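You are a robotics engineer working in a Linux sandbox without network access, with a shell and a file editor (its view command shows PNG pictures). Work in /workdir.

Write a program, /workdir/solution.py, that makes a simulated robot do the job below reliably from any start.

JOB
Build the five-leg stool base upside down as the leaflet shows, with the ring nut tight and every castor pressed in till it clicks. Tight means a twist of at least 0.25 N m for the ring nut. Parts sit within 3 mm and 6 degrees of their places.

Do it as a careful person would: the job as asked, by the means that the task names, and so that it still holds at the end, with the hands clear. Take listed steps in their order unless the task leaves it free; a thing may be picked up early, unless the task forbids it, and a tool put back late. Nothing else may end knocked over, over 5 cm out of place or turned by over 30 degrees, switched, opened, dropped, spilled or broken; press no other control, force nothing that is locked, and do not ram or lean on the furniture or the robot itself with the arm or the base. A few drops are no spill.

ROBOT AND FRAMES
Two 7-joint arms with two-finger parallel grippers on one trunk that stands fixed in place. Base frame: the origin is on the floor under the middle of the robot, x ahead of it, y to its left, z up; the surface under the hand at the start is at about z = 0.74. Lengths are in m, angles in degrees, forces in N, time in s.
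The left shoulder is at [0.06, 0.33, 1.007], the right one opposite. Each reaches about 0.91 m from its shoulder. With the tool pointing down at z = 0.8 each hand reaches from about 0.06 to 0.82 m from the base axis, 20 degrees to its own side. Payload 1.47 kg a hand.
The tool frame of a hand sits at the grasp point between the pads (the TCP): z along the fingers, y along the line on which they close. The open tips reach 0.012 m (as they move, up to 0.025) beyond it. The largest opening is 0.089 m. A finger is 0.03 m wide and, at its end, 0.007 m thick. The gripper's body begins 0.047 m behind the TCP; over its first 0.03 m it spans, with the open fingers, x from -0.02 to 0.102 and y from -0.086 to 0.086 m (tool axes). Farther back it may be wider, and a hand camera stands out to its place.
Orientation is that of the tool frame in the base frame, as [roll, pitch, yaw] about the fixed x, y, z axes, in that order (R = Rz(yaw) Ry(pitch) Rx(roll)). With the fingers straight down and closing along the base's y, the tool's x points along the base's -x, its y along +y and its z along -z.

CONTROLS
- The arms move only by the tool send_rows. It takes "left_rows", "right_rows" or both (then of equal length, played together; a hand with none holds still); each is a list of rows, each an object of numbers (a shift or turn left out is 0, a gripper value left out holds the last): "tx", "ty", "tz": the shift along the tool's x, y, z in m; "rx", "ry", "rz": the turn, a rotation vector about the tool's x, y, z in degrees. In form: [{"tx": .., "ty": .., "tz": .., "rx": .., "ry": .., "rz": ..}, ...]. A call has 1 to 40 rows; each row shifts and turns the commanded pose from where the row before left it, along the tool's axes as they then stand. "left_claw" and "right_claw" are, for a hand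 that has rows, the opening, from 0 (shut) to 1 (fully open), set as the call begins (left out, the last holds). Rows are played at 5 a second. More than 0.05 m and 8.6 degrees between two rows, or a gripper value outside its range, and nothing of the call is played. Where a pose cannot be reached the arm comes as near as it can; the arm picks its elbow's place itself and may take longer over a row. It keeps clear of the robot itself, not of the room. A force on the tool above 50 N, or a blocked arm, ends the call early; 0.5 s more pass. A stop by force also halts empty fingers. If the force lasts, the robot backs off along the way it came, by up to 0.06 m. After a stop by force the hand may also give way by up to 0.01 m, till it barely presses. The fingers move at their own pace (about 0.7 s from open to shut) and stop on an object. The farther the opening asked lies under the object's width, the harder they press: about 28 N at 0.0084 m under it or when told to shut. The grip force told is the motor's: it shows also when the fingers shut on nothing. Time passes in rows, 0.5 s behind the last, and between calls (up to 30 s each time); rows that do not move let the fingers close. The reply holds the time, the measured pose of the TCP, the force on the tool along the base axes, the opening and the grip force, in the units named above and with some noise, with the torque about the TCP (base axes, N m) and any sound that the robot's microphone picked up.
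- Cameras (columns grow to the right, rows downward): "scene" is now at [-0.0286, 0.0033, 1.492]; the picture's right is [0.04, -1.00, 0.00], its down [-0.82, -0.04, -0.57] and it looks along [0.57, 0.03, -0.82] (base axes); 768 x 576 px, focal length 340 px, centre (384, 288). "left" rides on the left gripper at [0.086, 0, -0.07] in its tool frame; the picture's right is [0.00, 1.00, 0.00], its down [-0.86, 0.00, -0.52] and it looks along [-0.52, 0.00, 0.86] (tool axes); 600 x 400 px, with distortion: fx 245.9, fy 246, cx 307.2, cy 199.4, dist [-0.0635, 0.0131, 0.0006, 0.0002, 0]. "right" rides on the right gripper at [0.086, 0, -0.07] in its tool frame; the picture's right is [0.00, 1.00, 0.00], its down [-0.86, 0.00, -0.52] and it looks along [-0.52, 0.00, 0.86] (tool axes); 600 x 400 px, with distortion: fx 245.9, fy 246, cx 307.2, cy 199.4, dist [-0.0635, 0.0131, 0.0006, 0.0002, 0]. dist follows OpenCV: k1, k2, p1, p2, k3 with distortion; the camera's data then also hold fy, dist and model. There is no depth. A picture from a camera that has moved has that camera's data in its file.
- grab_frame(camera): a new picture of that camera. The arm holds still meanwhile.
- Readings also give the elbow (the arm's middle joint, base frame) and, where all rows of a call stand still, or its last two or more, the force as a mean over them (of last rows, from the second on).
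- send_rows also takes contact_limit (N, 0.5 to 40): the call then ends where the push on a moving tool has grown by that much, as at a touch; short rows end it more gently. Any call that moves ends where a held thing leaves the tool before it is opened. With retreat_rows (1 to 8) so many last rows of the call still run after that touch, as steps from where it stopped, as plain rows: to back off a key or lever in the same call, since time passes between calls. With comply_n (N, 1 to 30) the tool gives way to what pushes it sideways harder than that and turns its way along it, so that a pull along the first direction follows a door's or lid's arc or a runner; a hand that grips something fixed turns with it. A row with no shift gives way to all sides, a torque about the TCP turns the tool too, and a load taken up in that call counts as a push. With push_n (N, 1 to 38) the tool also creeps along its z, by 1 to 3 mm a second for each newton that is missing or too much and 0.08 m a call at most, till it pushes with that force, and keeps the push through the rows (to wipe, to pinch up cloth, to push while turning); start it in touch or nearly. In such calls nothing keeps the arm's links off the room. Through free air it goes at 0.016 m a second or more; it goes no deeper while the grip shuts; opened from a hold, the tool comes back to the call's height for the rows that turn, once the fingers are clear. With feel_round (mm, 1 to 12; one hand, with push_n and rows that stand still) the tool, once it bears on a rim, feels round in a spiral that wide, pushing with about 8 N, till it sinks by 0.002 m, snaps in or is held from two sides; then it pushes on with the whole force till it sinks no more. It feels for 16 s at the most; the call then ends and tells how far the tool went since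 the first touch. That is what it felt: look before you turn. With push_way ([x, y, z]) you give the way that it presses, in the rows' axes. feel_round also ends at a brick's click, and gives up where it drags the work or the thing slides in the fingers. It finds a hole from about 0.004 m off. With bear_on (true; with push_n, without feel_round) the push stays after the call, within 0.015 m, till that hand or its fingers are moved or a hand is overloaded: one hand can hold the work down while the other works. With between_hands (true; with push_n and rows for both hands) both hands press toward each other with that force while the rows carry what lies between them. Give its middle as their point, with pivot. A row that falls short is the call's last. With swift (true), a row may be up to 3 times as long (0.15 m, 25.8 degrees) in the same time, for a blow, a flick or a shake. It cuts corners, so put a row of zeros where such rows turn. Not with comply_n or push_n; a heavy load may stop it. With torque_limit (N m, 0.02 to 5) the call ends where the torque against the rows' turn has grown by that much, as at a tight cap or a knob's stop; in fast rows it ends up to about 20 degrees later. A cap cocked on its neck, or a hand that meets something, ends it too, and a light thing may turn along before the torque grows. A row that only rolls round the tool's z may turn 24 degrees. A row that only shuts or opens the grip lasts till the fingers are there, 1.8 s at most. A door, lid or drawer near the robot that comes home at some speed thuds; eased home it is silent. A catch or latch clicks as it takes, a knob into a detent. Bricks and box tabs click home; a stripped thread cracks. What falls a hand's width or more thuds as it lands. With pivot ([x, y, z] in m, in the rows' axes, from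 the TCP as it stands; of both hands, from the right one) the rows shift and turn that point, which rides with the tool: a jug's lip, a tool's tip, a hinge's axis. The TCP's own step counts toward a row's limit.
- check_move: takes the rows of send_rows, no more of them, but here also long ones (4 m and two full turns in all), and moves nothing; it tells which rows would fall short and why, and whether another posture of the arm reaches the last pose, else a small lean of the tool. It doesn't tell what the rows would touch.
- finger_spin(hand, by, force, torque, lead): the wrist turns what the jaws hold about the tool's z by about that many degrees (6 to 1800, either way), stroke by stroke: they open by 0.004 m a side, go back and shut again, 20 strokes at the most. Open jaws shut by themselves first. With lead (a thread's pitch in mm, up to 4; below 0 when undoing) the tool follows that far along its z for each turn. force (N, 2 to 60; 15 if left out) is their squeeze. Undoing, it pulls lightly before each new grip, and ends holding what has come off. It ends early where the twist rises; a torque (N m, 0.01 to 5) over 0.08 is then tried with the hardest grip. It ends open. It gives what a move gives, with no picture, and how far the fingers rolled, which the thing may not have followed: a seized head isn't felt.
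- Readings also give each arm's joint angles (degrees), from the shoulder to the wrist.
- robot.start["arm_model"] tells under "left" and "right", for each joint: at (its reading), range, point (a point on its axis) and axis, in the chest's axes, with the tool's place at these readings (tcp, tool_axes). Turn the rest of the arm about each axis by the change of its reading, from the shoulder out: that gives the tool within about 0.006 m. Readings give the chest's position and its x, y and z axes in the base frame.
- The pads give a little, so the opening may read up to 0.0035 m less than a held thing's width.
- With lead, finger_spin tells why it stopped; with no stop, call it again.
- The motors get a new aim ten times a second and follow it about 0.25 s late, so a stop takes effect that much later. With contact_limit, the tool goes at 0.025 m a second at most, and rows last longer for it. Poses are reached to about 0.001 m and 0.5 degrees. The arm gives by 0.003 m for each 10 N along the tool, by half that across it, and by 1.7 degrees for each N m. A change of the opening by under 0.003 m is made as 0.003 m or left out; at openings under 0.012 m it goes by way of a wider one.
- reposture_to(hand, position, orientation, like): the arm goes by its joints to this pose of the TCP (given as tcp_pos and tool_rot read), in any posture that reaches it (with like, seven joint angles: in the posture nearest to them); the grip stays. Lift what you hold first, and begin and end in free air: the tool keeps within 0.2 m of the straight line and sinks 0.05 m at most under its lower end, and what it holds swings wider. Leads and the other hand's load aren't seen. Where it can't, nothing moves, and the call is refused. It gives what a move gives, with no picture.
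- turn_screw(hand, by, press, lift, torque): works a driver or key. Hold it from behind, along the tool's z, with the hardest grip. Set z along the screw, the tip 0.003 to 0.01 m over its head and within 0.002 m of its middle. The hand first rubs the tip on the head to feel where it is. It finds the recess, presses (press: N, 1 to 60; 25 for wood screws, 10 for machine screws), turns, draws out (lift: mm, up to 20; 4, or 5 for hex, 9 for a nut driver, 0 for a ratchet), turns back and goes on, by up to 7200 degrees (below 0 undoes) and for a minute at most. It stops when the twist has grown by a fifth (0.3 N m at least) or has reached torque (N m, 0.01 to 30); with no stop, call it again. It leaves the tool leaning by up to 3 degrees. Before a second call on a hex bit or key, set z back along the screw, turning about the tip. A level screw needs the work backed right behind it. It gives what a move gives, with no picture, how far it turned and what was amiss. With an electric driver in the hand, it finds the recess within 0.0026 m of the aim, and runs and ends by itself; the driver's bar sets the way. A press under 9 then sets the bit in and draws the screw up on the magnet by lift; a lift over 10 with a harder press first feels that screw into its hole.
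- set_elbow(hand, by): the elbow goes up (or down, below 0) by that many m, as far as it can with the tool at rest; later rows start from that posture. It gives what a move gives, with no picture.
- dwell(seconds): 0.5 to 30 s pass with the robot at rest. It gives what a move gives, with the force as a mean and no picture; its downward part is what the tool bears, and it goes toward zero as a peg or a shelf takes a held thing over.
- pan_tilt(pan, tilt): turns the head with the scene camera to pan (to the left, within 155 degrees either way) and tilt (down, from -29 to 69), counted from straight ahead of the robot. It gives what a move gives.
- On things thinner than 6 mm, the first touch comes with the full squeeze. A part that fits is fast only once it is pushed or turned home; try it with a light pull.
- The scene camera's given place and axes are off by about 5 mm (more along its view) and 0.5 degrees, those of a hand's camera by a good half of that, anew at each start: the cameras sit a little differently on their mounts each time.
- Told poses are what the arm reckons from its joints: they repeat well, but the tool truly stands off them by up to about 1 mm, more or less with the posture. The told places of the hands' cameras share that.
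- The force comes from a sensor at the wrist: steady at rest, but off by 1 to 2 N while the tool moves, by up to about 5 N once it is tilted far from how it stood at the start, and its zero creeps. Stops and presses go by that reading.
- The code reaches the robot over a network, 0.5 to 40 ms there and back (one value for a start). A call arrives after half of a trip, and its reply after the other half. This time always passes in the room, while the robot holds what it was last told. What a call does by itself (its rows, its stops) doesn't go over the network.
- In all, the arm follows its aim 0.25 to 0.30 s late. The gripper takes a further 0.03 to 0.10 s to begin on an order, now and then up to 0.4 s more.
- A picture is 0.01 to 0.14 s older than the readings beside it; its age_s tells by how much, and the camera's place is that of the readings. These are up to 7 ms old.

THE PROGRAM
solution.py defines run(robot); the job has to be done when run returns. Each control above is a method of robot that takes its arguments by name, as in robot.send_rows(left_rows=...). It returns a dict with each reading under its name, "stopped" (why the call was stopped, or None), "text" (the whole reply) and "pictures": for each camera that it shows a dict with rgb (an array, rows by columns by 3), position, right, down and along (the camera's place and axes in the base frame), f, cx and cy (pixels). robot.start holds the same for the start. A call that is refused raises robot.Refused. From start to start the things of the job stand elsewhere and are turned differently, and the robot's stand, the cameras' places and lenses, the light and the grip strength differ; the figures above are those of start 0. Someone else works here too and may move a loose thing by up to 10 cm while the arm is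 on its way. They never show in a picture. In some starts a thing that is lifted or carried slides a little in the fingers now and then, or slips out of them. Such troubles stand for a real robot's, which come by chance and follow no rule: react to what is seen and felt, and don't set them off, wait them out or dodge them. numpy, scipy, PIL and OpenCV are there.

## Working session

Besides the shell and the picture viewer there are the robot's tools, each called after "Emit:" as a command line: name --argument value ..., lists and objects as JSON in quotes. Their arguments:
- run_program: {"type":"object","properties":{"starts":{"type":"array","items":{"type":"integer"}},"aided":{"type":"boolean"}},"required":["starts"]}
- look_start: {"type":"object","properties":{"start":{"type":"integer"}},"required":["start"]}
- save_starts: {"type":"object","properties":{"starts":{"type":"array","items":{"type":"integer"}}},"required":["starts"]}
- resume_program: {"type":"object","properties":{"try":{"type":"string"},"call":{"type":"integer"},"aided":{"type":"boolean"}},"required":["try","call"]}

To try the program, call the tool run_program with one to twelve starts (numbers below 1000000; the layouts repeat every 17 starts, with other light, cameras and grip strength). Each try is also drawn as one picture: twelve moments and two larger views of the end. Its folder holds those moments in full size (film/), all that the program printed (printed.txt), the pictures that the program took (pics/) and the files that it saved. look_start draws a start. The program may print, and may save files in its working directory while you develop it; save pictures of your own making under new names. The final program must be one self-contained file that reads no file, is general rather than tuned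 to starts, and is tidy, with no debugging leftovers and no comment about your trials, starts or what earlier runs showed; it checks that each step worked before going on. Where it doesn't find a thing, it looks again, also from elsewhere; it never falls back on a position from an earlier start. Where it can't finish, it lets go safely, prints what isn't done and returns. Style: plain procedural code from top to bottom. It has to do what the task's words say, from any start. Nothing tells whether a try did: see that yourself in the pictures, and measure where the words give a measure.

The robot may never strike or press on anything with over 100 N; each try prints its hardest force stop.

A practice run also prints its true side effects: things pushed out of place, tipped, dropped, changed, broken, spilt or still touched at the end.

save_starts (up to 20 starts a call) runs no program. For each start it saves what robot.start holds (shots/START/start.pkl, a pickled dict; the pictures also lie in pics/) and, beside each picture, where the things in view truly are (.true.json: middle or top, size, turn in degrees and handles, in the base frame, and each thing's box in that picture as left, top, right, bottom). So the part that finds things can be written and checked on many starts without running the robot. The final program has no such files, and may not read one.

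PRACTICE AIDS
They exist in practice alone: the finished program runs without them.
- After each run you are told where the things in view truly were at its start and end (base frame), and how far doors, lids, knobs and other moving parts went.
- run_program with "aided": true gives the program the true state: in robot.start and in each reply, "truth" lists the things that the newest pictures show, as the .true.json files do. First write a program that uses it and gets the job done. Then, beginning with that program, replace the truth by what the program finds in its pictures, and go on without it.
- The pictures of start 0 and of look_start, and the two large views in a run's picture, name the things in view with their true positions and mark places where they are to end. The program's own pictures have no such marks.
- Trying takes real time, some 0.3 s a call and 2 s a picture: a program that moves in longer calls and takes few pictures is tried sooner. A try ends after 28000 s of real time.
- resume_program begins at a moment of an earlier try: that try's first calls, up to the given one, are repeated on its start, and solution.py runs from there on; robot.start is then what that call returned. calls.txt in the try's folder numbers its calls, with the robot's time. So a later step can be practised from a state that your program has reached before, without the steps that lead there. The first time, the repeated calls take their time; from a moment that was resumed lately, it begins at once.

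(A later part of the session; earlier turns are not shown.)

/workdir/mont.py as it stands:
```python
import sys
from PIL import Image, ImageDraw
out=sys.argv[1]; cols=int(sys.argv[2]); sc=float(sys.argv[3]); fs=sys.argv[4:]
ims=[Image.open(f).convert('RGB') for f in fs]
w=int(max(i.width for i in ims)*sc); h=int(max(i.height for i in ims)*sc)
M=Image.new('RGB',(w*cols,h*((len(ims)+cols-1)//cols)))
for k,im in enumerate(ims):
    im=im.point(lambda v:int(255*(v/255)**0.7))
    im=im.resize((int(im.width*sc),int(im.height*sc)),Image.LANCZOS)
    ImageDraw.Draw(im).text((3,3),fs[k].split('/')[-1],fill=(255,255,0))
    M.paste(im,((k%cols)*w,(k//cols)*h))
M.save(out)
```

Emit:
run_program --starts '[187,188,189,190,191,192,193,194,195,196]'

```text
start 187: the program ran to its end; ended at 1119 s after 727 calls; force stops 0; side effects: none; picture: runs/031_start187/film.png
truly, at the start (base frame, m): slotted hub middle [0.444, 0.114, 0.777], turned 144.0 degrees; locking plate middle [0.575, -0.272, 0.768], turned -90.0 degrees; base leg middle [0.319, 0.511, 0.775], turned 80.0 degrees; socket insert middle [0.332, -0.368, 0.767], turned -10.0 degrees; base leg middle [0.405, 0.54, 0.775], turned 77.0 degrees; socket insert middle [0.378, -0.376, 0.767], turned -123.0 degrees; base leg middle [0.486, 0.489, 0.775], turned 71.0 degrees; socket insert middle [0.449, -0.367, 0.767], turned -149.0 degrees; base leg middle [0.569, 0.502, 0.775], turned 77.0 degrees; socket insert middle [0.726, -0.168, 0.755], turned 6.0 degrees; base leg middle [0.662, 0.48, 0.775], turned -107.0 degrees; socket insert middle [0.617, -0.363, 0.767], turned 46.0 degrees; ring nut middle [0.311, -0.277, 0.761], turned 162.0 degrees; grey castor middle [0.389, -0.53, 0.774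], turned 49.0 degrees; grey castor middle [0.405, -0.428, 0.796], turned 0.0 degrees; grey castor middle [0.489, -0.428, 0.796], turned 0.0 degrees
truly, at the end (base frame, m): slotted hub middle [0.464, 0.061, 0.777], turned 168.0 degrees; locking plate middle [0.465, 0.061, 0.794], turned -93.0 degrees; base leg middle [0.586, -0.011, 0.763], turned -31.0 degrees; socket insert middle [0.414, -0.168, 0.771], turned 9.0 degrees; base leg middle [0.408, 0.192, 0.763], turned 113.0 degrees; socket insert middle [0.231, 0.04, 0.771], turned 105.0 degrees; base leg middle [0.434, -0.077, 0.763], turned -103.0 degrees; base leg middle [0.323, 0.048, 0.763], turned -175.0 degrees; base leg middle [0.571, 0.155, 0.763], turned 42.0 degrees; socket insert middle [0.641, 0.217, 0.771], turned -121.0 degrees; ring nut middle [0.464, 0.061, 0.811], turned -31.0 degrees; grey castor middle [0.41, -0.184, 0.805], turned -102.0 degrees; grey castor middle [0.653, 0.228, 0.805], turned 41.0 degrees; grey castor middle [0.214, 0.038, 0.805], turned -175.0 degrees; grey castor middle [0.681, -0.067, 0.805], turned -31.0 degrees; grey castor middle [0.365, 0.293, 0.805], turned 113.0 degrees
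The stool base is built.

start 188: the program ran to its end; ended at 920 s after 620 calls; force stops 0; side effects: none; picture: runs/031_start188/film.png
truly, at the start (base frame, m): slotted hub middle [0.469, 0.121, 0.777], turned 106.0 degrees; locking plate middle [0.565, -0.272, 0.768], turned -90.0 degrees; base leg middle [0.305, 0.474, 0.775], turned 64.0 degrees; socket insert middle [0.307, -0.358, 0.767], turned -90.0 degrees; base leg middle [0.403, 0.516, 0.775], turned 85.0 degrees; socket insert middle [0.365, -0.361, 0.767], turned 93.0 degrees; base leg middle [0.453, 0.433, 0.775], turned 89.0 degrees; socket insert middle [0.454, -0.363, 0.767], turned 111.0 degrees; base leg middle [0.569, 0.471, 0.775], turned -81.0 degrees; socket insert middle [0.547, -0.371, 0.767], turned -68.0 degrees; base leg middle [0.654, 0.496, 0.775], turned 85.0 degrees; socket insert middle [0.695, -0.19, 0.755], turned -134.0 degrees; ring nut middle [0.35, -0.162, 0.749], turned 53.0 degrees; grey castor middle [0.311, -0.428, 0.796], turned 0.0 degrees; grey castor middle [0.395, -0.428, 0.796], turned 0.0 degrees; grey castor middle [0.479, -0.428, 0.796], turned 0.0 degrees
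truly, at the end (base frame, m): slotted hub middle [0.473, 0.07, 0.777], turned 95.0 degrees; locking plate middle [0.473, 0.071, 0.794], turned -64.0 degrees; base leg middle [0.595, -0.002, 0.763], turned -31.0 degrees; socket insert middle [0.423, -0.159, 0.771], turned -100.0 degrees; base leg middle [0.332, 0.056, 0.763], turned -174.0 degrees; socket insert middle [0.239, 0.047, 0.771], turned -32.0 degrees; base leg middle [0.58, 0.165, 0.763], turned 41.0 degrees; socket insert middle [0.675, -0.049, 0.771], turned -31.0 degrees; base leg middle [0.442, -0.068, 0.763], turned -102.0 degrees; socket insert middle [0.65, 0.226, 0.771], turned 107.0 degrees; base leg middle [0.417, 0.201, 0.763], turned 113.0 degrees; socket insert middle [0.38, 0.287, 0.771], turned 159.0 degrees; ring nut middle [0.473, 0.07, 0.811], turned 36.0 degrees; grey castor middle [0.419, -0.175, 0.805], turned -103.0 degrees; grey castor middle [0.223, 0.045, 0.805], turned -174.0 degrees; grey castor middle [0.689, -0.058, 0.805], turned -31.0 degrees
The stool base is built.

start 189: the program ran to its end; ended at 1427 s after 868 calls; force stops 0; side effects: none; picture: runs/031_start189/film.png
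truly, at the start (base frame, m): slotted hub middle [0.457, 0.142, 0.777], turned -135.0 degrees; locking plate middle [0.575, -0.222, 0.768], turned -90.0 degrees; base leg middle [0.275, 0.572, 0.775], turned 67.0 degrees; socket insert middle [0.318, -0.287, 0.762], turned -55.0 degrees; base leg middle [0.371, 0.548, 0.775], turned 90.0 degrees; socket insert middle [0.401, -0.308, 0.767], turned -90.0 degrees; base leg middle [0.453, 0.589, 0.775], turned 87.0 degrees; socket insert middle [0.244, -0.319, 0.75], turned 80.0 degrees; base leg middle [0.539, 0.549, 0.775], turned 90.0 degrees; socket insert middle [0.579, -0.324, 0.767], turned -76.0 degrees; base leg middle [0.66, 0.408, 0.773], turned 66.0 degrees; socket insert middle [0.662, -0.116, 0.75], turned -175.0 degrees; ring nut middle [0.289, -0.16, 0.758], turned -163.0 degrees; grey castor middle [0.328, -0.343, 0.787], turned -83.0 degrees; grey castor middle [0.413, -0.371, 0.791], turned -87.0 degrees; grey castor middle [0.489, -0.378, 0.796], turned 0.0 degrees
truly, at the end (base frame, m): slotted hub middle [0.463, 0.11, 0.777], turned 24.0 degrees; locking plate middle [0.463, 0.11, 0.794], turned -144.0 degrees; base leg middle [0.587, 0.041, 0.763], turned -29.0 degrees; socket insert middle [0.23, 0.084, 0.771], turned -101.0 degrees; base leg middle [0.322, 0.094, 0.763], turned -173.0 degrees; socket insert middle [0.368, 0.326, 0.771], turned -145.0 degrees; base leg middle [0.433, -0.028, 0.763], turned -103.0 degrees; base leg middle [0.405, 0.241, 0.763], turned 114.0 degrees; socket insert middle [0.638, 0.268, 0.771], turned 72.0 degrees; base leg middle [0.569, 0.206, 0.763], turned 42.0 degrees; ring nut middle [0.463, 0.11, 0.811], turned -18.0 degrees; grey castor middle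 [0.409, -0.135, 0.805], turned -103.0 degrees; grey castor middle [0.65, 0.279, 0.805], turned 43.0 degrees; grey castor middle [0.36, 0.341, 0.805], turned 115.0 degrees; grey castor middle [0.683, -0.013, 0.805], turned -30.0 degrees; grey castor middle [0.213, 0.081, 0.805], turned -172.0 degrees
The stool base is built.

start 190: the program ran to its end; ended at 1857 s after 1038 calls; force stops 0; side effects: none; picture: runs/031_start190/film.png
truly, at the start (base frame, m): slotted hub middle [0.643, 0.039, 0.777], turned -60.0 degrees; locking plate middle [0.675, -0.272, 0.768], turned -90.0 degrees; base leg middle [0.394, 0.509, 0.775], turned 84.0 degrees; socket insert middle [0.417, -0.358, 0.767], turned -90.0 degrees; base leg middle [0.51, 0.5, 0.775], turned 94.0 degrees; socket insert middle [0.501, -0.358, 0.767], turned -90.0 degrees; base leg middle [0.594, 0.506, 0.775], turned 94.0 degrees; socket insert middle [0.585, -0.358, 0.767], turned -90.0 degrees; base leg middle [0.678, 0.512, 0.775], turned 94.0 degrees; socket insert middle [0.777, -0.161, 0.755], turned -152.0 degrees; base leg middle [0.8, 0.435, 0.775], turned 54.0 degrees; ring nut middle [0.545, -0.202, 0.759], turned -41.0 degrees; grey castor middle [0.464, -0.52, 0.774], turned 148.0 degrees; grey castor middle [0.505, -0.428, 0.796], turned 0.0 degrees; grey castor middle [0.589, -0.428, 0.796], turned 0.0 degrees; grey castor middle [0.673, -0.428, 0.796], turned 0.0 degrees
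truly, at the end (base frame, m): slotted hub middle [0.555, 0.08, 0.777], turned 2.0 degrees; locking plate middle [0.555, 0.079, 0.794], turned -58.0 degrees; base leg middle [0.689, 0.127, 0.763], turned 19.0 degrees; socket insert middle [0.329, 0.144, 0.771], turned 14.0 degrees; base leg middle [0.476, -0.038, 0.763], turned -123.0 degrees; socket insert middle [0.7, -0.105, 0.771], turned 158.0 degrees; base leg middle [0.551, 0.222, 0.763], turned 92.0 degrees; socket insert middle [0.777, 0.158, 0.771], turned -145.0 degrees; base leg middle [0.418, 0.118, 0.763], turned 164.0 degrees; socket insert middle [0.425, -0.115, 0.771], turned 28.0 degrees; base leg middle [0.642, -0.032, 0.763], turned -52.0 degrees; socket insert middle [0.548, 0.315, 0.771], turned 41.0 degrees; ring nut middle [0.555, 0.08, 0.811], turned 9.0 degrees; grey castor middle [0.313, 0.148, 0.805], turned 164.0 degrees; grey castor middle [0.416, -0.129, 0.805], turned -123.0 degrees; grey castor middle [0.547, 0.332, 0.805], turned 91.0 degrees
Trouble: the leg did not go in.
Trouble: the right arm was stopped on its way.
Trouble: the castor is not to be found.
The stool base is built.

start 191: the program ran to its end; ended at 1471 s after 938 calls; force stops 0; side effects: none; picture: runs/031_start191/film.png
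truly, at the start (base frame, m): slotted hub middle [0.571, 0.072, 0.777], turned 35.0 degrees; locking plate middle [0.562, -0.268, 0.768], turned -87.0 degrees; base leg middle [0.32, 0.5, 0.775], turned 90.0 degrees; socket insert middle [0.308, -0.365, 0.767], turned -88.0 degrees; base leg middle [0.404, 0.5, 0.775], turned 90.0 degrees; socket insert middle [0.513, -0.385, 0.767], turned 133.0 degrees; base leg middle [0.488, 0.5, 0.775], turned 90.0 degrees; socket insert middle [0.446, -0.375, 0.767], turned 118.0 degrees; base leg middle [0.57, 0.524, 0.775], turned 90.0 degrees; socket insert middle [0.56, -0.354, 0.767], turned -88.0 degrees; base leg middle [0.715, 0.36, 0.763], turned 83.0 degrees; socket insert middle [0.687, -0.149, 0.75], turned -7.0 degrees; ring nut middle [0.382, -0.15, 0.749], turned -73.0 degrees; grey castor middle [0.315, -0.435, 0.796], turned 3.0 degrees; grey castor middle [0.399, -0.431, 0.796], turned 3.0 degrees; grey castor middle [0.478, -0.441, 0.791], turned 78.0 degrees
truly, at the end (base frame, m): slotted hub middle [0.495, 0.061, 0.777], turned 173.0 degrees; locking plate middle [0.495, 0.062, 0.794], turned 104.0 degrees; base leg middle [0.624, 0.001, 0.763], turned -25.0 degrees; socket insert middle [0.709, -0.038, 0.771], turned 170.0 degrees; base leg middle [0.477, -0.079, 0.763], turned -98.0 degrees; socket insert middle [0.657, 0.233, 0.771], turned -74.0 degrees; base leg middle [0.593, 0.165, 0.763], turned 46.0 degrees; base leg middle [0.356, 0.035, 0.763], turned -169.0 degrees; socket insert middle [0.264, 0.018, 0.771], turned -50.0 degrees; base leg middle [0.427, 0.186, 0.763], turned 118.0 degrees; socket insert middle [0.383, 0.268, 0.771], turned 88.0 degrees; ring nut middle [0.495, 0.061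, 0.811], turned 14.0 degrees; grey castor middle [0.724, -0.045, 0.805], turned -25.0 degrees; grey castor middle [0.668, 0.245, 0.805], turned 47.0 degrees; grey castor middle [0.375, 0.283, 0.805], turned 118.0 degrees; grey castor middle [0.248, 0.015, 0.805], turned -171.0 degrees
Trouble: the leg was not gripped well.
Trouble: the insert did not go in.
Trouble: the insert has slid in the fingers.
The stool base is built.

start 192: the program ran to its end; ended at 1470 s after 872 calls; force stops 0; side effects: none; picture: runs/031_start192/film.png
truly, at the start (base frame, m): slotted hub middle [0.684, 0.073, 0.777], turned -60.0 degrees; locking plate middle [0.725, -0.272, 0.768], turned -90.0 degrees; base leg middle [0.454, 0.518, 0.775], turned -60.0 degrees; socket insert middle [0.438, -0.351, 0.767], turned 147.0 degrees; base leg middle [0.563, 0.541, 0.775], turned 85.0 degrees; socket insert middle [0.503, -0.367, 0.767], turned 172.0 degrees; base leg middle [0.538, 0.318, 0.763], turned 2.0 degrees; socket insert middle [0.635, -0.358, 0.767], turned -90.0 degrees; base leg middle [0.719, 0.493, 0.775], turned 87.0 degrees; socket insert middle [0.832, -0.187, 0.755], turned -16.0 degrees; base leg middle [0.875, 0.496, 0.772], turned -32.0 degrees; socket insert middle [0.673, -0.368, 0.767], turned 74.0 degrees; ring nut middle [0.46, -0.212, 0.761], turned -89.0 degrees; grey castor middle [0.435, -0.47, 0.778], turned -9.0 degrees; grey castor middle [0.553, -0.46, 0.776], turned 56.0 degrees; grey castor middle [0.639, -0.428, 0.796], turned 0.0 degrees
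truly, at the end (base frame, m): slotted hub middle [0.564, 0.111, 0.777], turned -91.0 degrees; locking plate middle [0.564, 0.111, 0.794], turned -136.0 degrees; base leg middle [0.606, -0.024, 0.763], turned -73.0 degrees; socket insert middle [0.8, 0.108, 0.771], turned -30.0 degrees; base leg middle [0.448, 0.03, 0.763], turned -145.0 degrees; socket insert middle [0.641, 0.334, 0.771], turned -104.0 degrees; base leg middle [0.611, 0.246, 0.763], turned 71.0 degrees; socket insert middle [0.377, 0.253, 0.771], turned 69.0 degrees; base leg middle [0.45, 0.197, 0.763], turned 143.0 degrees; socket insert middle [0.372, -0.023, 0.771], turned 156.0 degrees; base leg middle [0.707, 0.109, 0.763], turned -1.0 degrees; socket insert middle [0.634, -0.113, 0.771], turned -147.0 degrees; ring nut middle [0.564, 0.111, 0.811], turned -161.0 degrees; grey castor middle [0.358, -0.033, 0.805], turned -145.0 degrees; grey castor middle [0.639, -0.129, 0.805], turned -74.0 degrees; grey castor middle [0.817, 0.108, 0.805], turned 0.0 degrees
The stool base is built.

start 193: the program ran to its end; ended at 1416 s after 887 calls; force stops 0; side effects: none; picture: runs/031_start193/film.png
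truly, at the start (base frame, m): slotted hub middle [0.641, 0.149, 0.777], turned 55.0 degrees; locking plate middle [0.675, -0.222, 0.768], turned -90.0 degrees; base leg middle [0.482, 0.354, 0.763], turned 148.0 degrees; socket insert middle [0.417, -0.308, 0.767], turned -90.0 degrees; base leg middle [0.501, 0.555, 0.775], turned 90.0 degrees; socket insert middle [0.501, -0.308, 0.767], turned -90.0 degrees; base leg middle [0.585, 0.555, 0.775], turned 90.0 degrees; socket insert middle [0.55, -0.328, 0.767], turned -90.0 degrees; base leg middle [0.669, 0.555, 0.775], turned 90.0 degrees; socket insert middle [0.631, -0.325, 0.767], turned 20.0 degrees; base leg middle [0.819, 0.435, 0.763], turned 63.0 degrees; socket insert middle [0.767, -0.274, 0.767], turned 135.0 degrees; ring nut middle [0.458, -0.208, 0.761], turned 1.0 degrees; grey castor middle [0.421, -0.378, 0.796], turned 0.0 degrees; grey castor middle [0.505, -0.378, 0.796], turned 0.0 degrees; grey castor middle [0.589, -0.378, 0.796], turned 0.0 degrees
truly, at the end (base frame, m): slotted hub middle [0.554, 0.11, 0.777], turned -72.0 degrees; locking plate middle [0.554, 0.109, 0.794], turned 114.0 degrees; base leg middle [0.553, 0.252, 0.763], turned 91.0 degrees; socket insert middle [0.33, 0.181, 0.771], turned -48.0 degrees; base leg middle [0.689, 0.155, 0.763], turned 18.0 degrees; socket insert middle [0.778, 0.185, 0.771], turned -86.0 degrees; base leg middle [0.419, 0.153, 0.763], turned 162.0 degrees; socket insert middle [0.694, -0.078, 0.771], turned -114.0 degrees; base leg middle [0.472, -0.005, 0.763], turned -125.0 degrees; socket insert middle [0.552, 0.345, 0.771], turned -90.0 degrees; base leg middle [0.638, -0.004, 0.763], turned -53.0 degrees; socket insert middle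 [0.683, -0.324, 0.767], turned 107.0 degrees; ring nut middle [0.554, 0.11, 0.811], turned 119.0 degrees; grey castor middle [0.422, -0.378, 0.796], turned 0.0 degrees; grey castor middle [0.506, -0.378, 0.796], turned 0.0 degrees; grey castor middle [0.575, -0.23, 0.769], turned 90.0 degrees
Trouble: the hub did not come up with the hand.
Trouble: the leg did not come up with the hand.
Trouble: the insert was not gripped well.
Trouble: the castor did not come up with the hand.
Trouble: the insert is out of reach.
Trouble: the insert is out of reach.
Trouble: the insert is out of reach.
Trouble: the insert is out of reach.
Trouble: the insert is out of reach.
Stopped: the insert could not be fitted. Not done: fit insert, fit castor, fit castor, fit castor, fit castor, fit castor, straighten legs.

start 194: the program ran to its end; ended at 1461 s after 899 calls; force stops 0; side effects: none; picture: runs/031_start194/film.png
truly, at the start (base frame, m): slotted hub middle [0.617, 0.142, 0.777], turned 64.0 degrees; locking plate middle [0.725, -0.222, 0.768], turned -90.0 degrees; base leg middle [0.428, 0.409, 0.772], turned 72.0 degrees; socket insert middle [0.447, -0.331, 0.767], turned 1.0 degrees; base leg middle [0.524, 0.561, 0.775], turned 90.0 degrees; socket insert middle [0.51, -0.307, 0.767], turned -114.0 degrees; base leg middle [0.606, 0.39, 0.763], turned -164.0 degrees; socket insert middle [0.583, -0.307, 0.767], turned 38.0 degrees; base leg middle [0.692, 0.562, 0.775], turned 90.0 degrees; socket insert middle [0.719, -0.308, 0.767], turned -90.0 degrees; base leg middle [0.855, 0.592, 0.77], turned -125.0 degrees; ring nut middle [0.611, -0.099, 0.749], turned -33.0 degrees; grey castor middle [0.411, -0.405, 0.772], turned 1.0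 degrees; grey castor middle [0.555, -0.378, 0.796], turned 0.0 degrees; grey castor middle [0.639, -0.378, 0.796], turned 0.0 degrees; grey castor middle [0.723, -0.378, 0.796], turned 0.0 degrees
truly, at the end (base frame, m): slotted hub middle [0.581, 0.166, 0.777], turned 60.0 degrees; locking plate middle [0.581, 0.166, 0.794], turned -23.0 degrees; base leg middle [0.475, 0.073, 0.763], turned -138.0 degrees; socket insert middle [0.677, -0.048, 0.771], turned -96.0 degrees; base leg middle [0.457, 0.238, 0.763], turned 150.0 degrees; socket insert middle [0.377, 0.285, 0.771], turned -178.0 degrees; base leg middle [0.639, 0.037, 0.763], turned -66.0 degrees; socket insert middle [0.816, 0.191, 0.771], turned 95.0 degrees; base leg middle [0.611, 0.305, 0.763], turned 78.0 degrees; socket insert middle [0.63, 0.396, 0.771], turned -41.0 degrees; base leg middle [0.723, 0.181, 0.763], turned 6.0 degrees; socket insert middle [0.405, 0.011, 0.771], turned 67.0 degrees; ring nut middle [0.581, 0.166, 0.811], turned 6.0 degrees; grey castor middle [0.683, -0.064, 0.805], turned -67.0 degrees; grey castor middle [0.832, 0.193, 0.805], turned 5.0 degrees; grey castor middle [0.634, 0.412, 0.805], turned 79.0 degrees
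The stool base is built.

start 195: the program ran to its end; ended at 1372 s after 837 calls; force stops 0; side effects: none; picture: runs/031_start195/film.png
truly, at the start (base frame, m): slotted hub middle [0.552, -0.028, 0.777], turned 164.0 degrees; locking plate middle [0.668, -0.334, 0.768], turned -92.0 degrees; base leg middle [0.42, 0.311, 0.772], turned 83.0 degrees; socket insert middle [0.407, -0.412, 0.767], turned -92.0 degrees; base leg middle [0.478, 0.461, 0.775], turned 90.0 degrees; socket insert middle [0.524, -0.41, 0.767], turned -115.0 degrees; base leg middle [0.562, 0.461, 0.775], turned 90.0 degrees; socket insert middle [0.575, -0.417, 0.767], turned -92.0 degrees; base leg middle [0.646, 0.461, 0.775], turned 90.0 degrees; socket insert middle [0.77, -0.313, 0.767], turned 171.0 degrees; base leg middle [0.749, 0.41, 0.775], turned 117.0 degrees; socket insert middle [0.771, -0.233, 0.755], turned -107.0 degrees; ring nut middle [0.383, -0.259, 0.758], turned -38.0 degrees; grey castor middle [0.379, -0.526, 0.777], turned 36.0 degrees; grey castor middle [0.471, -0.5, 0.791], turned 87.0 degrees; grey castor middle [0.578, -0.501, 0.791], turned 58.0 degrees
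truly, at the end (base frame, m): slotted hub middle [0.566, 0.0, 0.777], turned 18.0 degrees; locking plate middle [0.566, 0.001, 0.794], turned -49.0 degrees; base leg middle [0.424, 0.001, 0.763], turned -180.0 degrees; socket insert middle [0.493, 0.225, 0.771], turned -164.0 degrees; base leg middle [0.521, -0.134, 0.763], turned -109.0 degrees; base leg middle [0.681, 0.084, 0.763], turned 36.0 degrees; socket insert middle [0.757, 0.139, 0.771], turned -174.0 degrees; base leg middle [0.522, 0.136, 0.763], turned 108.0 degrees; base leg middle [0.68, -0.084, 0.763], turned -36.0 degrees; socket insert middle [0.332, 0.001, 0.771], turned 79.0 degrees; ring nut middle [0.566, 0.0, 0.811], turned 64.0 degrees; grey castor middle [0.315, 0.0, 0.805], turned -179.0 degrees; grey castor middle [0.488, 0.24, 0.805], turned 108.0 degrees; grey castor middle [0.769, -0.149, 0.805], turned -37.0 degrees; grey castor middle [0.77, 0.149, 0.805], turned 37.0 degrees; grey castor middle [0.485, -0.237, 0.805], turned -109.0 degrees
The stool base is built.

start 196: the program ran to its end; ended at 1316 s after 834 calls; force stops 0; side effects: none; picture: runs/031_start196/film.png
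truly, at the start (base frame, m): slotted hub middle [0.558, 0.021, 0.777], turned 157.0 degrees; locking plate middle [0.544, -0.275, 0.768], turned -91.0 degrees; base leg middle [0.28, 0.503, 0.775], turned 116.0 degrees; socket insert middle [0.285, -0.357, 0.767], turned -91.0 degrees; base leg middle [0.382, 0.498, 0.775], turned 91.0 degrees; socket insert middle [0.369, -0.358, 0.767], turned -91.0 degrees; base leg middle [0.348, 0.353, 0.763], turned 1.0 degrees; socket insert middle [0.453, -0.36, 0.767], turned -91.0 degrees; base leg middle [0.521, 0.516, 0.775], turned 107.0 degrees; socket insert middle [0.554, -0.365, 0.767], turned 163.0 degrees; base leg middle [0.692, 0.323, 0.756], turned -3.0 degrees; socket insert middle [0.664, -0.239, 0.767], turned 96.0 degrees; ring nut middle [0.324, -0.261, 0.761], turned -24.0 degrees; grey castor middle [0.288, -0.427, 0.796], turned -1.0 degrees; grey castor middle [0.372, -0.428, 0.796], turned -1.0 degrees; grey castor middle [0.456, -0.43, 0.796], turned -1.0 degrees
truly, at the end (base frame, m): slotted hub middle [0.469, 0.061, 0.777], turned -49.0 degrees; locking plate middle [0.469, 0.062, 0.794], turned -56.0 degrees; base leg middle [0.437, -0.078, 0.763], turned -103.0 degrees; socket insert middle [0.235, 0.039, 0.771], turned -84.0 degrees; base leg middle [0.411, 0.192, 0.763], turned 114.0 degrees; base leg middle [0.327, 0.048, 0.763], turned -174.0 degrees; base leg middle [0.575, 0.156, 0.763], turned 42.0 degrees; socket insert middle [0.645, 0.218, 0.771], turned -16.0 degrees; base leg middle [0.592, -0.011, 0.763], turned -30.0 degrees; socket insert middle [0.417, -0.169, 0.771], turned 32.0 degrees; ring nut middle [0.469, 0.061, 0.811], turned -139.0 degrees; grey castor middle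 [0.367, 0.292, 0.805], turned 115.0 degrees; grey castor middle [0.413, -0.185, 0.805], turned -103.0 degrees; grey castor middle [0.657, 0.229, 0.805], turned 42.0 degrees; grey castor middle [0.687, -0.066, 0.805], turned -30.0 degrees; grey castor middle [0.218, 0.038, 0.805], turned -174.0 degrees
Trouble: the insert was not gripped well.
Trouble: the castor has slid in the fingers.
The stool base is built.
```

```bash
cd /workdir; ls runs/031_start193/ runs/031_start193/film; ls runs/031_start193/pics/*.png | wc -l; ls runs/031_start193/pics/*.png | tail -130 | xargs -n1 basename | tr '\n' ' '
```

```text
runs/031_start193/:
calls.txt
film
film.png
pics
printed.txt
solution.py

runs/031_start193/film:
00_0s.png
01_38s.png
02_87s.png
03_162s.png
04_252s.png
05_347s.png
06_544s.png
07_753s.png
08_943s.png
09_1103s.png
10_1300s.png
11_1416s.png
199
339_right.png 347_right.png 350_right.png 353_right.png 360_right.png 364_right.png 401_left.png 406_left.png 409_left.png 412_left.png 415_left.png 420_right.png 430_left.png 433_left.png 436_left.png 439_left.png 443_left.png 452_left.png 455_left.png 458_left.png 461_left.png 467_left.png 483_right.png 491_right.png 497_right.png 502_left.png 512_left.png 515_left.png 520_left.png 525_right.png 533_right.png 536_right.png 540_right.png 545_right.png 549_right.png 557_right.png 560_right.png 565_right.png 569_right.png 580_left.png 583_left.png 586_left.png 592_right.png 595_right.png 598_right.png 604_right.png 613_right.png 621_left.png 624_left.png 627_left.png 631_left.png 636_right.png 645_right.png 654_right.png 657_right.png 660_right.png 663_right.png 668_right.png 676_right.png 683_right.png 686_right.png 689_right.png 692_right.png 697_right.png 709_left.png 712_left.png 715_left.png 720_right.png 723_right.png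 726_right.png 729_right.png 732_right.png 735_right.png 739_right.png 743_left.png 746_left.png 749_left.png 752_left.png 755_left.png 759_right.png 762_right.png 765_right.png 768_right.png 771_right.png 774_right.png 778_right.png 780_scene.png 784_right.png 792_right.png 799_right.png 802_right.png 805_right.png 808_right.png 816_left.png 819_left.png 822_left.png 826_right.png 829_right.png 832_right.png 839_left.png 842_left.png 845_left.png 849_right.png 852_right.png 855_right.png 863_left.png 866_left.png 869_left.png 873_right.png 876_right.png 879_right.png 883_left.png 886_left.png 889_left.png 892_left.png 895_left.png 899_right.png 902_right.png 905_right.png 908_right.png 911_right.png 914_right.png 917_right.png 920_scene.png 924_left.png 927_left.png 930_left.png 934_right.png 937_right.png 940_right.png 
```

View /workdir/runs/031_start193/film.png

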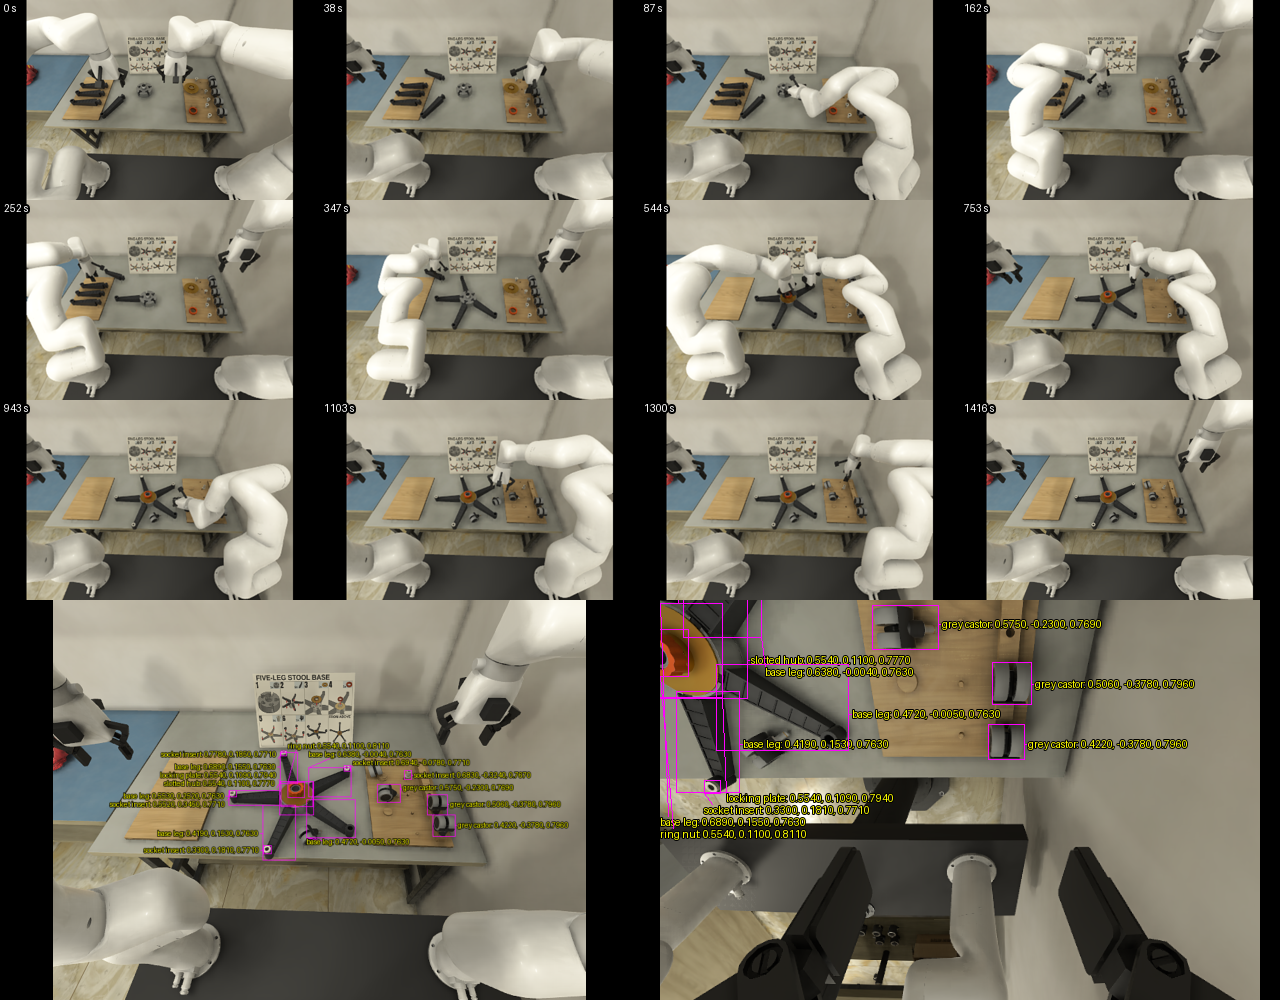

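```bash
cd /workdir/runs/031_start193/pics && python ../../../mont.py /tmp/m.png 4 0.75 565_right.png 569_right.png 592_right.png 595_right.png 598_right.png 604_right.png 613_right.png 636_right.png 645_right.png 668_right.png 676_right.png 697_right.png 720_right.png 723_right.png 726_right.png 784_right.png 826_right.png 829_right.png 832_right.png 849_right.png; cat 826_right.json; sed -n '520,640p' ../calls.txt | awk '{printf "%s %s %s|", $1,$2,substr($4,1,4)}'
```

```text
{"position": [0.7001, -0.418, 0.962], "right": [-0.9824, -0.1869, -0.0011], "down": [-0.1679, 0.8801, 0.4443], "along": [-0.082, 0.4367, -0.8958], "f": 245.9, "cx": 307.2, "cy": 199.4, "fy": 246.0, "dist": [-0.0635, 0.0131, 0.0006, 0.0002, 0], "model": "radial", "age_s": 0.029}520 792.6 grab|521 793.8 send|522 796.3 send|523 797.9 send|524 799.4 dwel|525 801.0 send|526 802.3 send|527 805.8 repo|528 807.8 repo|529 808.5 send|530 808.5 grab|531 810.9 repo|532 811.6 send|533 811.7 grab|534 814.0 repo|535 814.7 send|536 814.8 grab|537 817.0 send|538 818.6 send|539 821.2 repo|540 823.6 repo|541 824.4 send|542 824.4 grab|543 826.8 repo|544 827.5 send|545 827.6 grab|546 830.1 repo|547 830.9 send|548 830.9 grab|549 849.9 send|550 851.7 repo|551 857.6 repo|552 858.4 send|553 858.4 grab|554 859.9 send|555 862.5 send|556 864.0 send|557 865.6 send|558 866.8 send|559 868.1 repo|560 870.3 repo|561 871.0 send|562 871.1 grab|563 872.1 send|564 875.5 send|565 876.8 send|566 878.2 send|567 881.7 repo|568 884.6 repo|569 886.2 send|570 886.2 grab|571 887.9 repo|572 888.7 send|573 888.7 grab|574 891.9 repo|575 892.7 send|576 892.7 grab|577 894.8 repo|578 895.5 send|579 895.5 grab|580 920.8 repo|581 922.0 send|582 924.3 repo|583 925.1 send|584 925.1 grab|585 926.6 send|586 929.1 send|587 930.5 send|588 932.0 send|589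 933.2 send|590 936.7 repo|591 937.7 repo|592 938.4 send|593 938.4 grab|594 939.4 send|595 942.9 send|596 944.2 send|597 945.6 send|598 946.6 repo|599 949.1 repo|600 949.9 send|601 949.9 grab|602 952.3 repo|603 953.1 send|604 953.1 grab|605 955.5 repo|606 956.2 send|607 956.3 grab|608 958.3 repo|609 959.1 send|610 959.1 grab|611 986.7 send|612 993.4 repo|613 994.2 send|614 994.2 grab|615 995.4 send|616 998.0 send|617 999.4 send|618 1000.9 send|619 1002.1 send|620 1004.4 repo|621 1005.2 send|622 1005.2 grab|623 1006.2 send|624 1009.5 send|625 1010.8 send|626 1012.2 send|627 1013.9 repo|628 1014.6 send|629 1014.7 grab|630 1017.1 repo|631 1017.9 send|632 1017.9 grab|633 1020.3 repo|634 1021.0 send|635 1021.1 grab|636 1023.1 repo|637 1023.9 send|638 1023.9 grab|639 1047.6 send|640 1051.2 repo|
```

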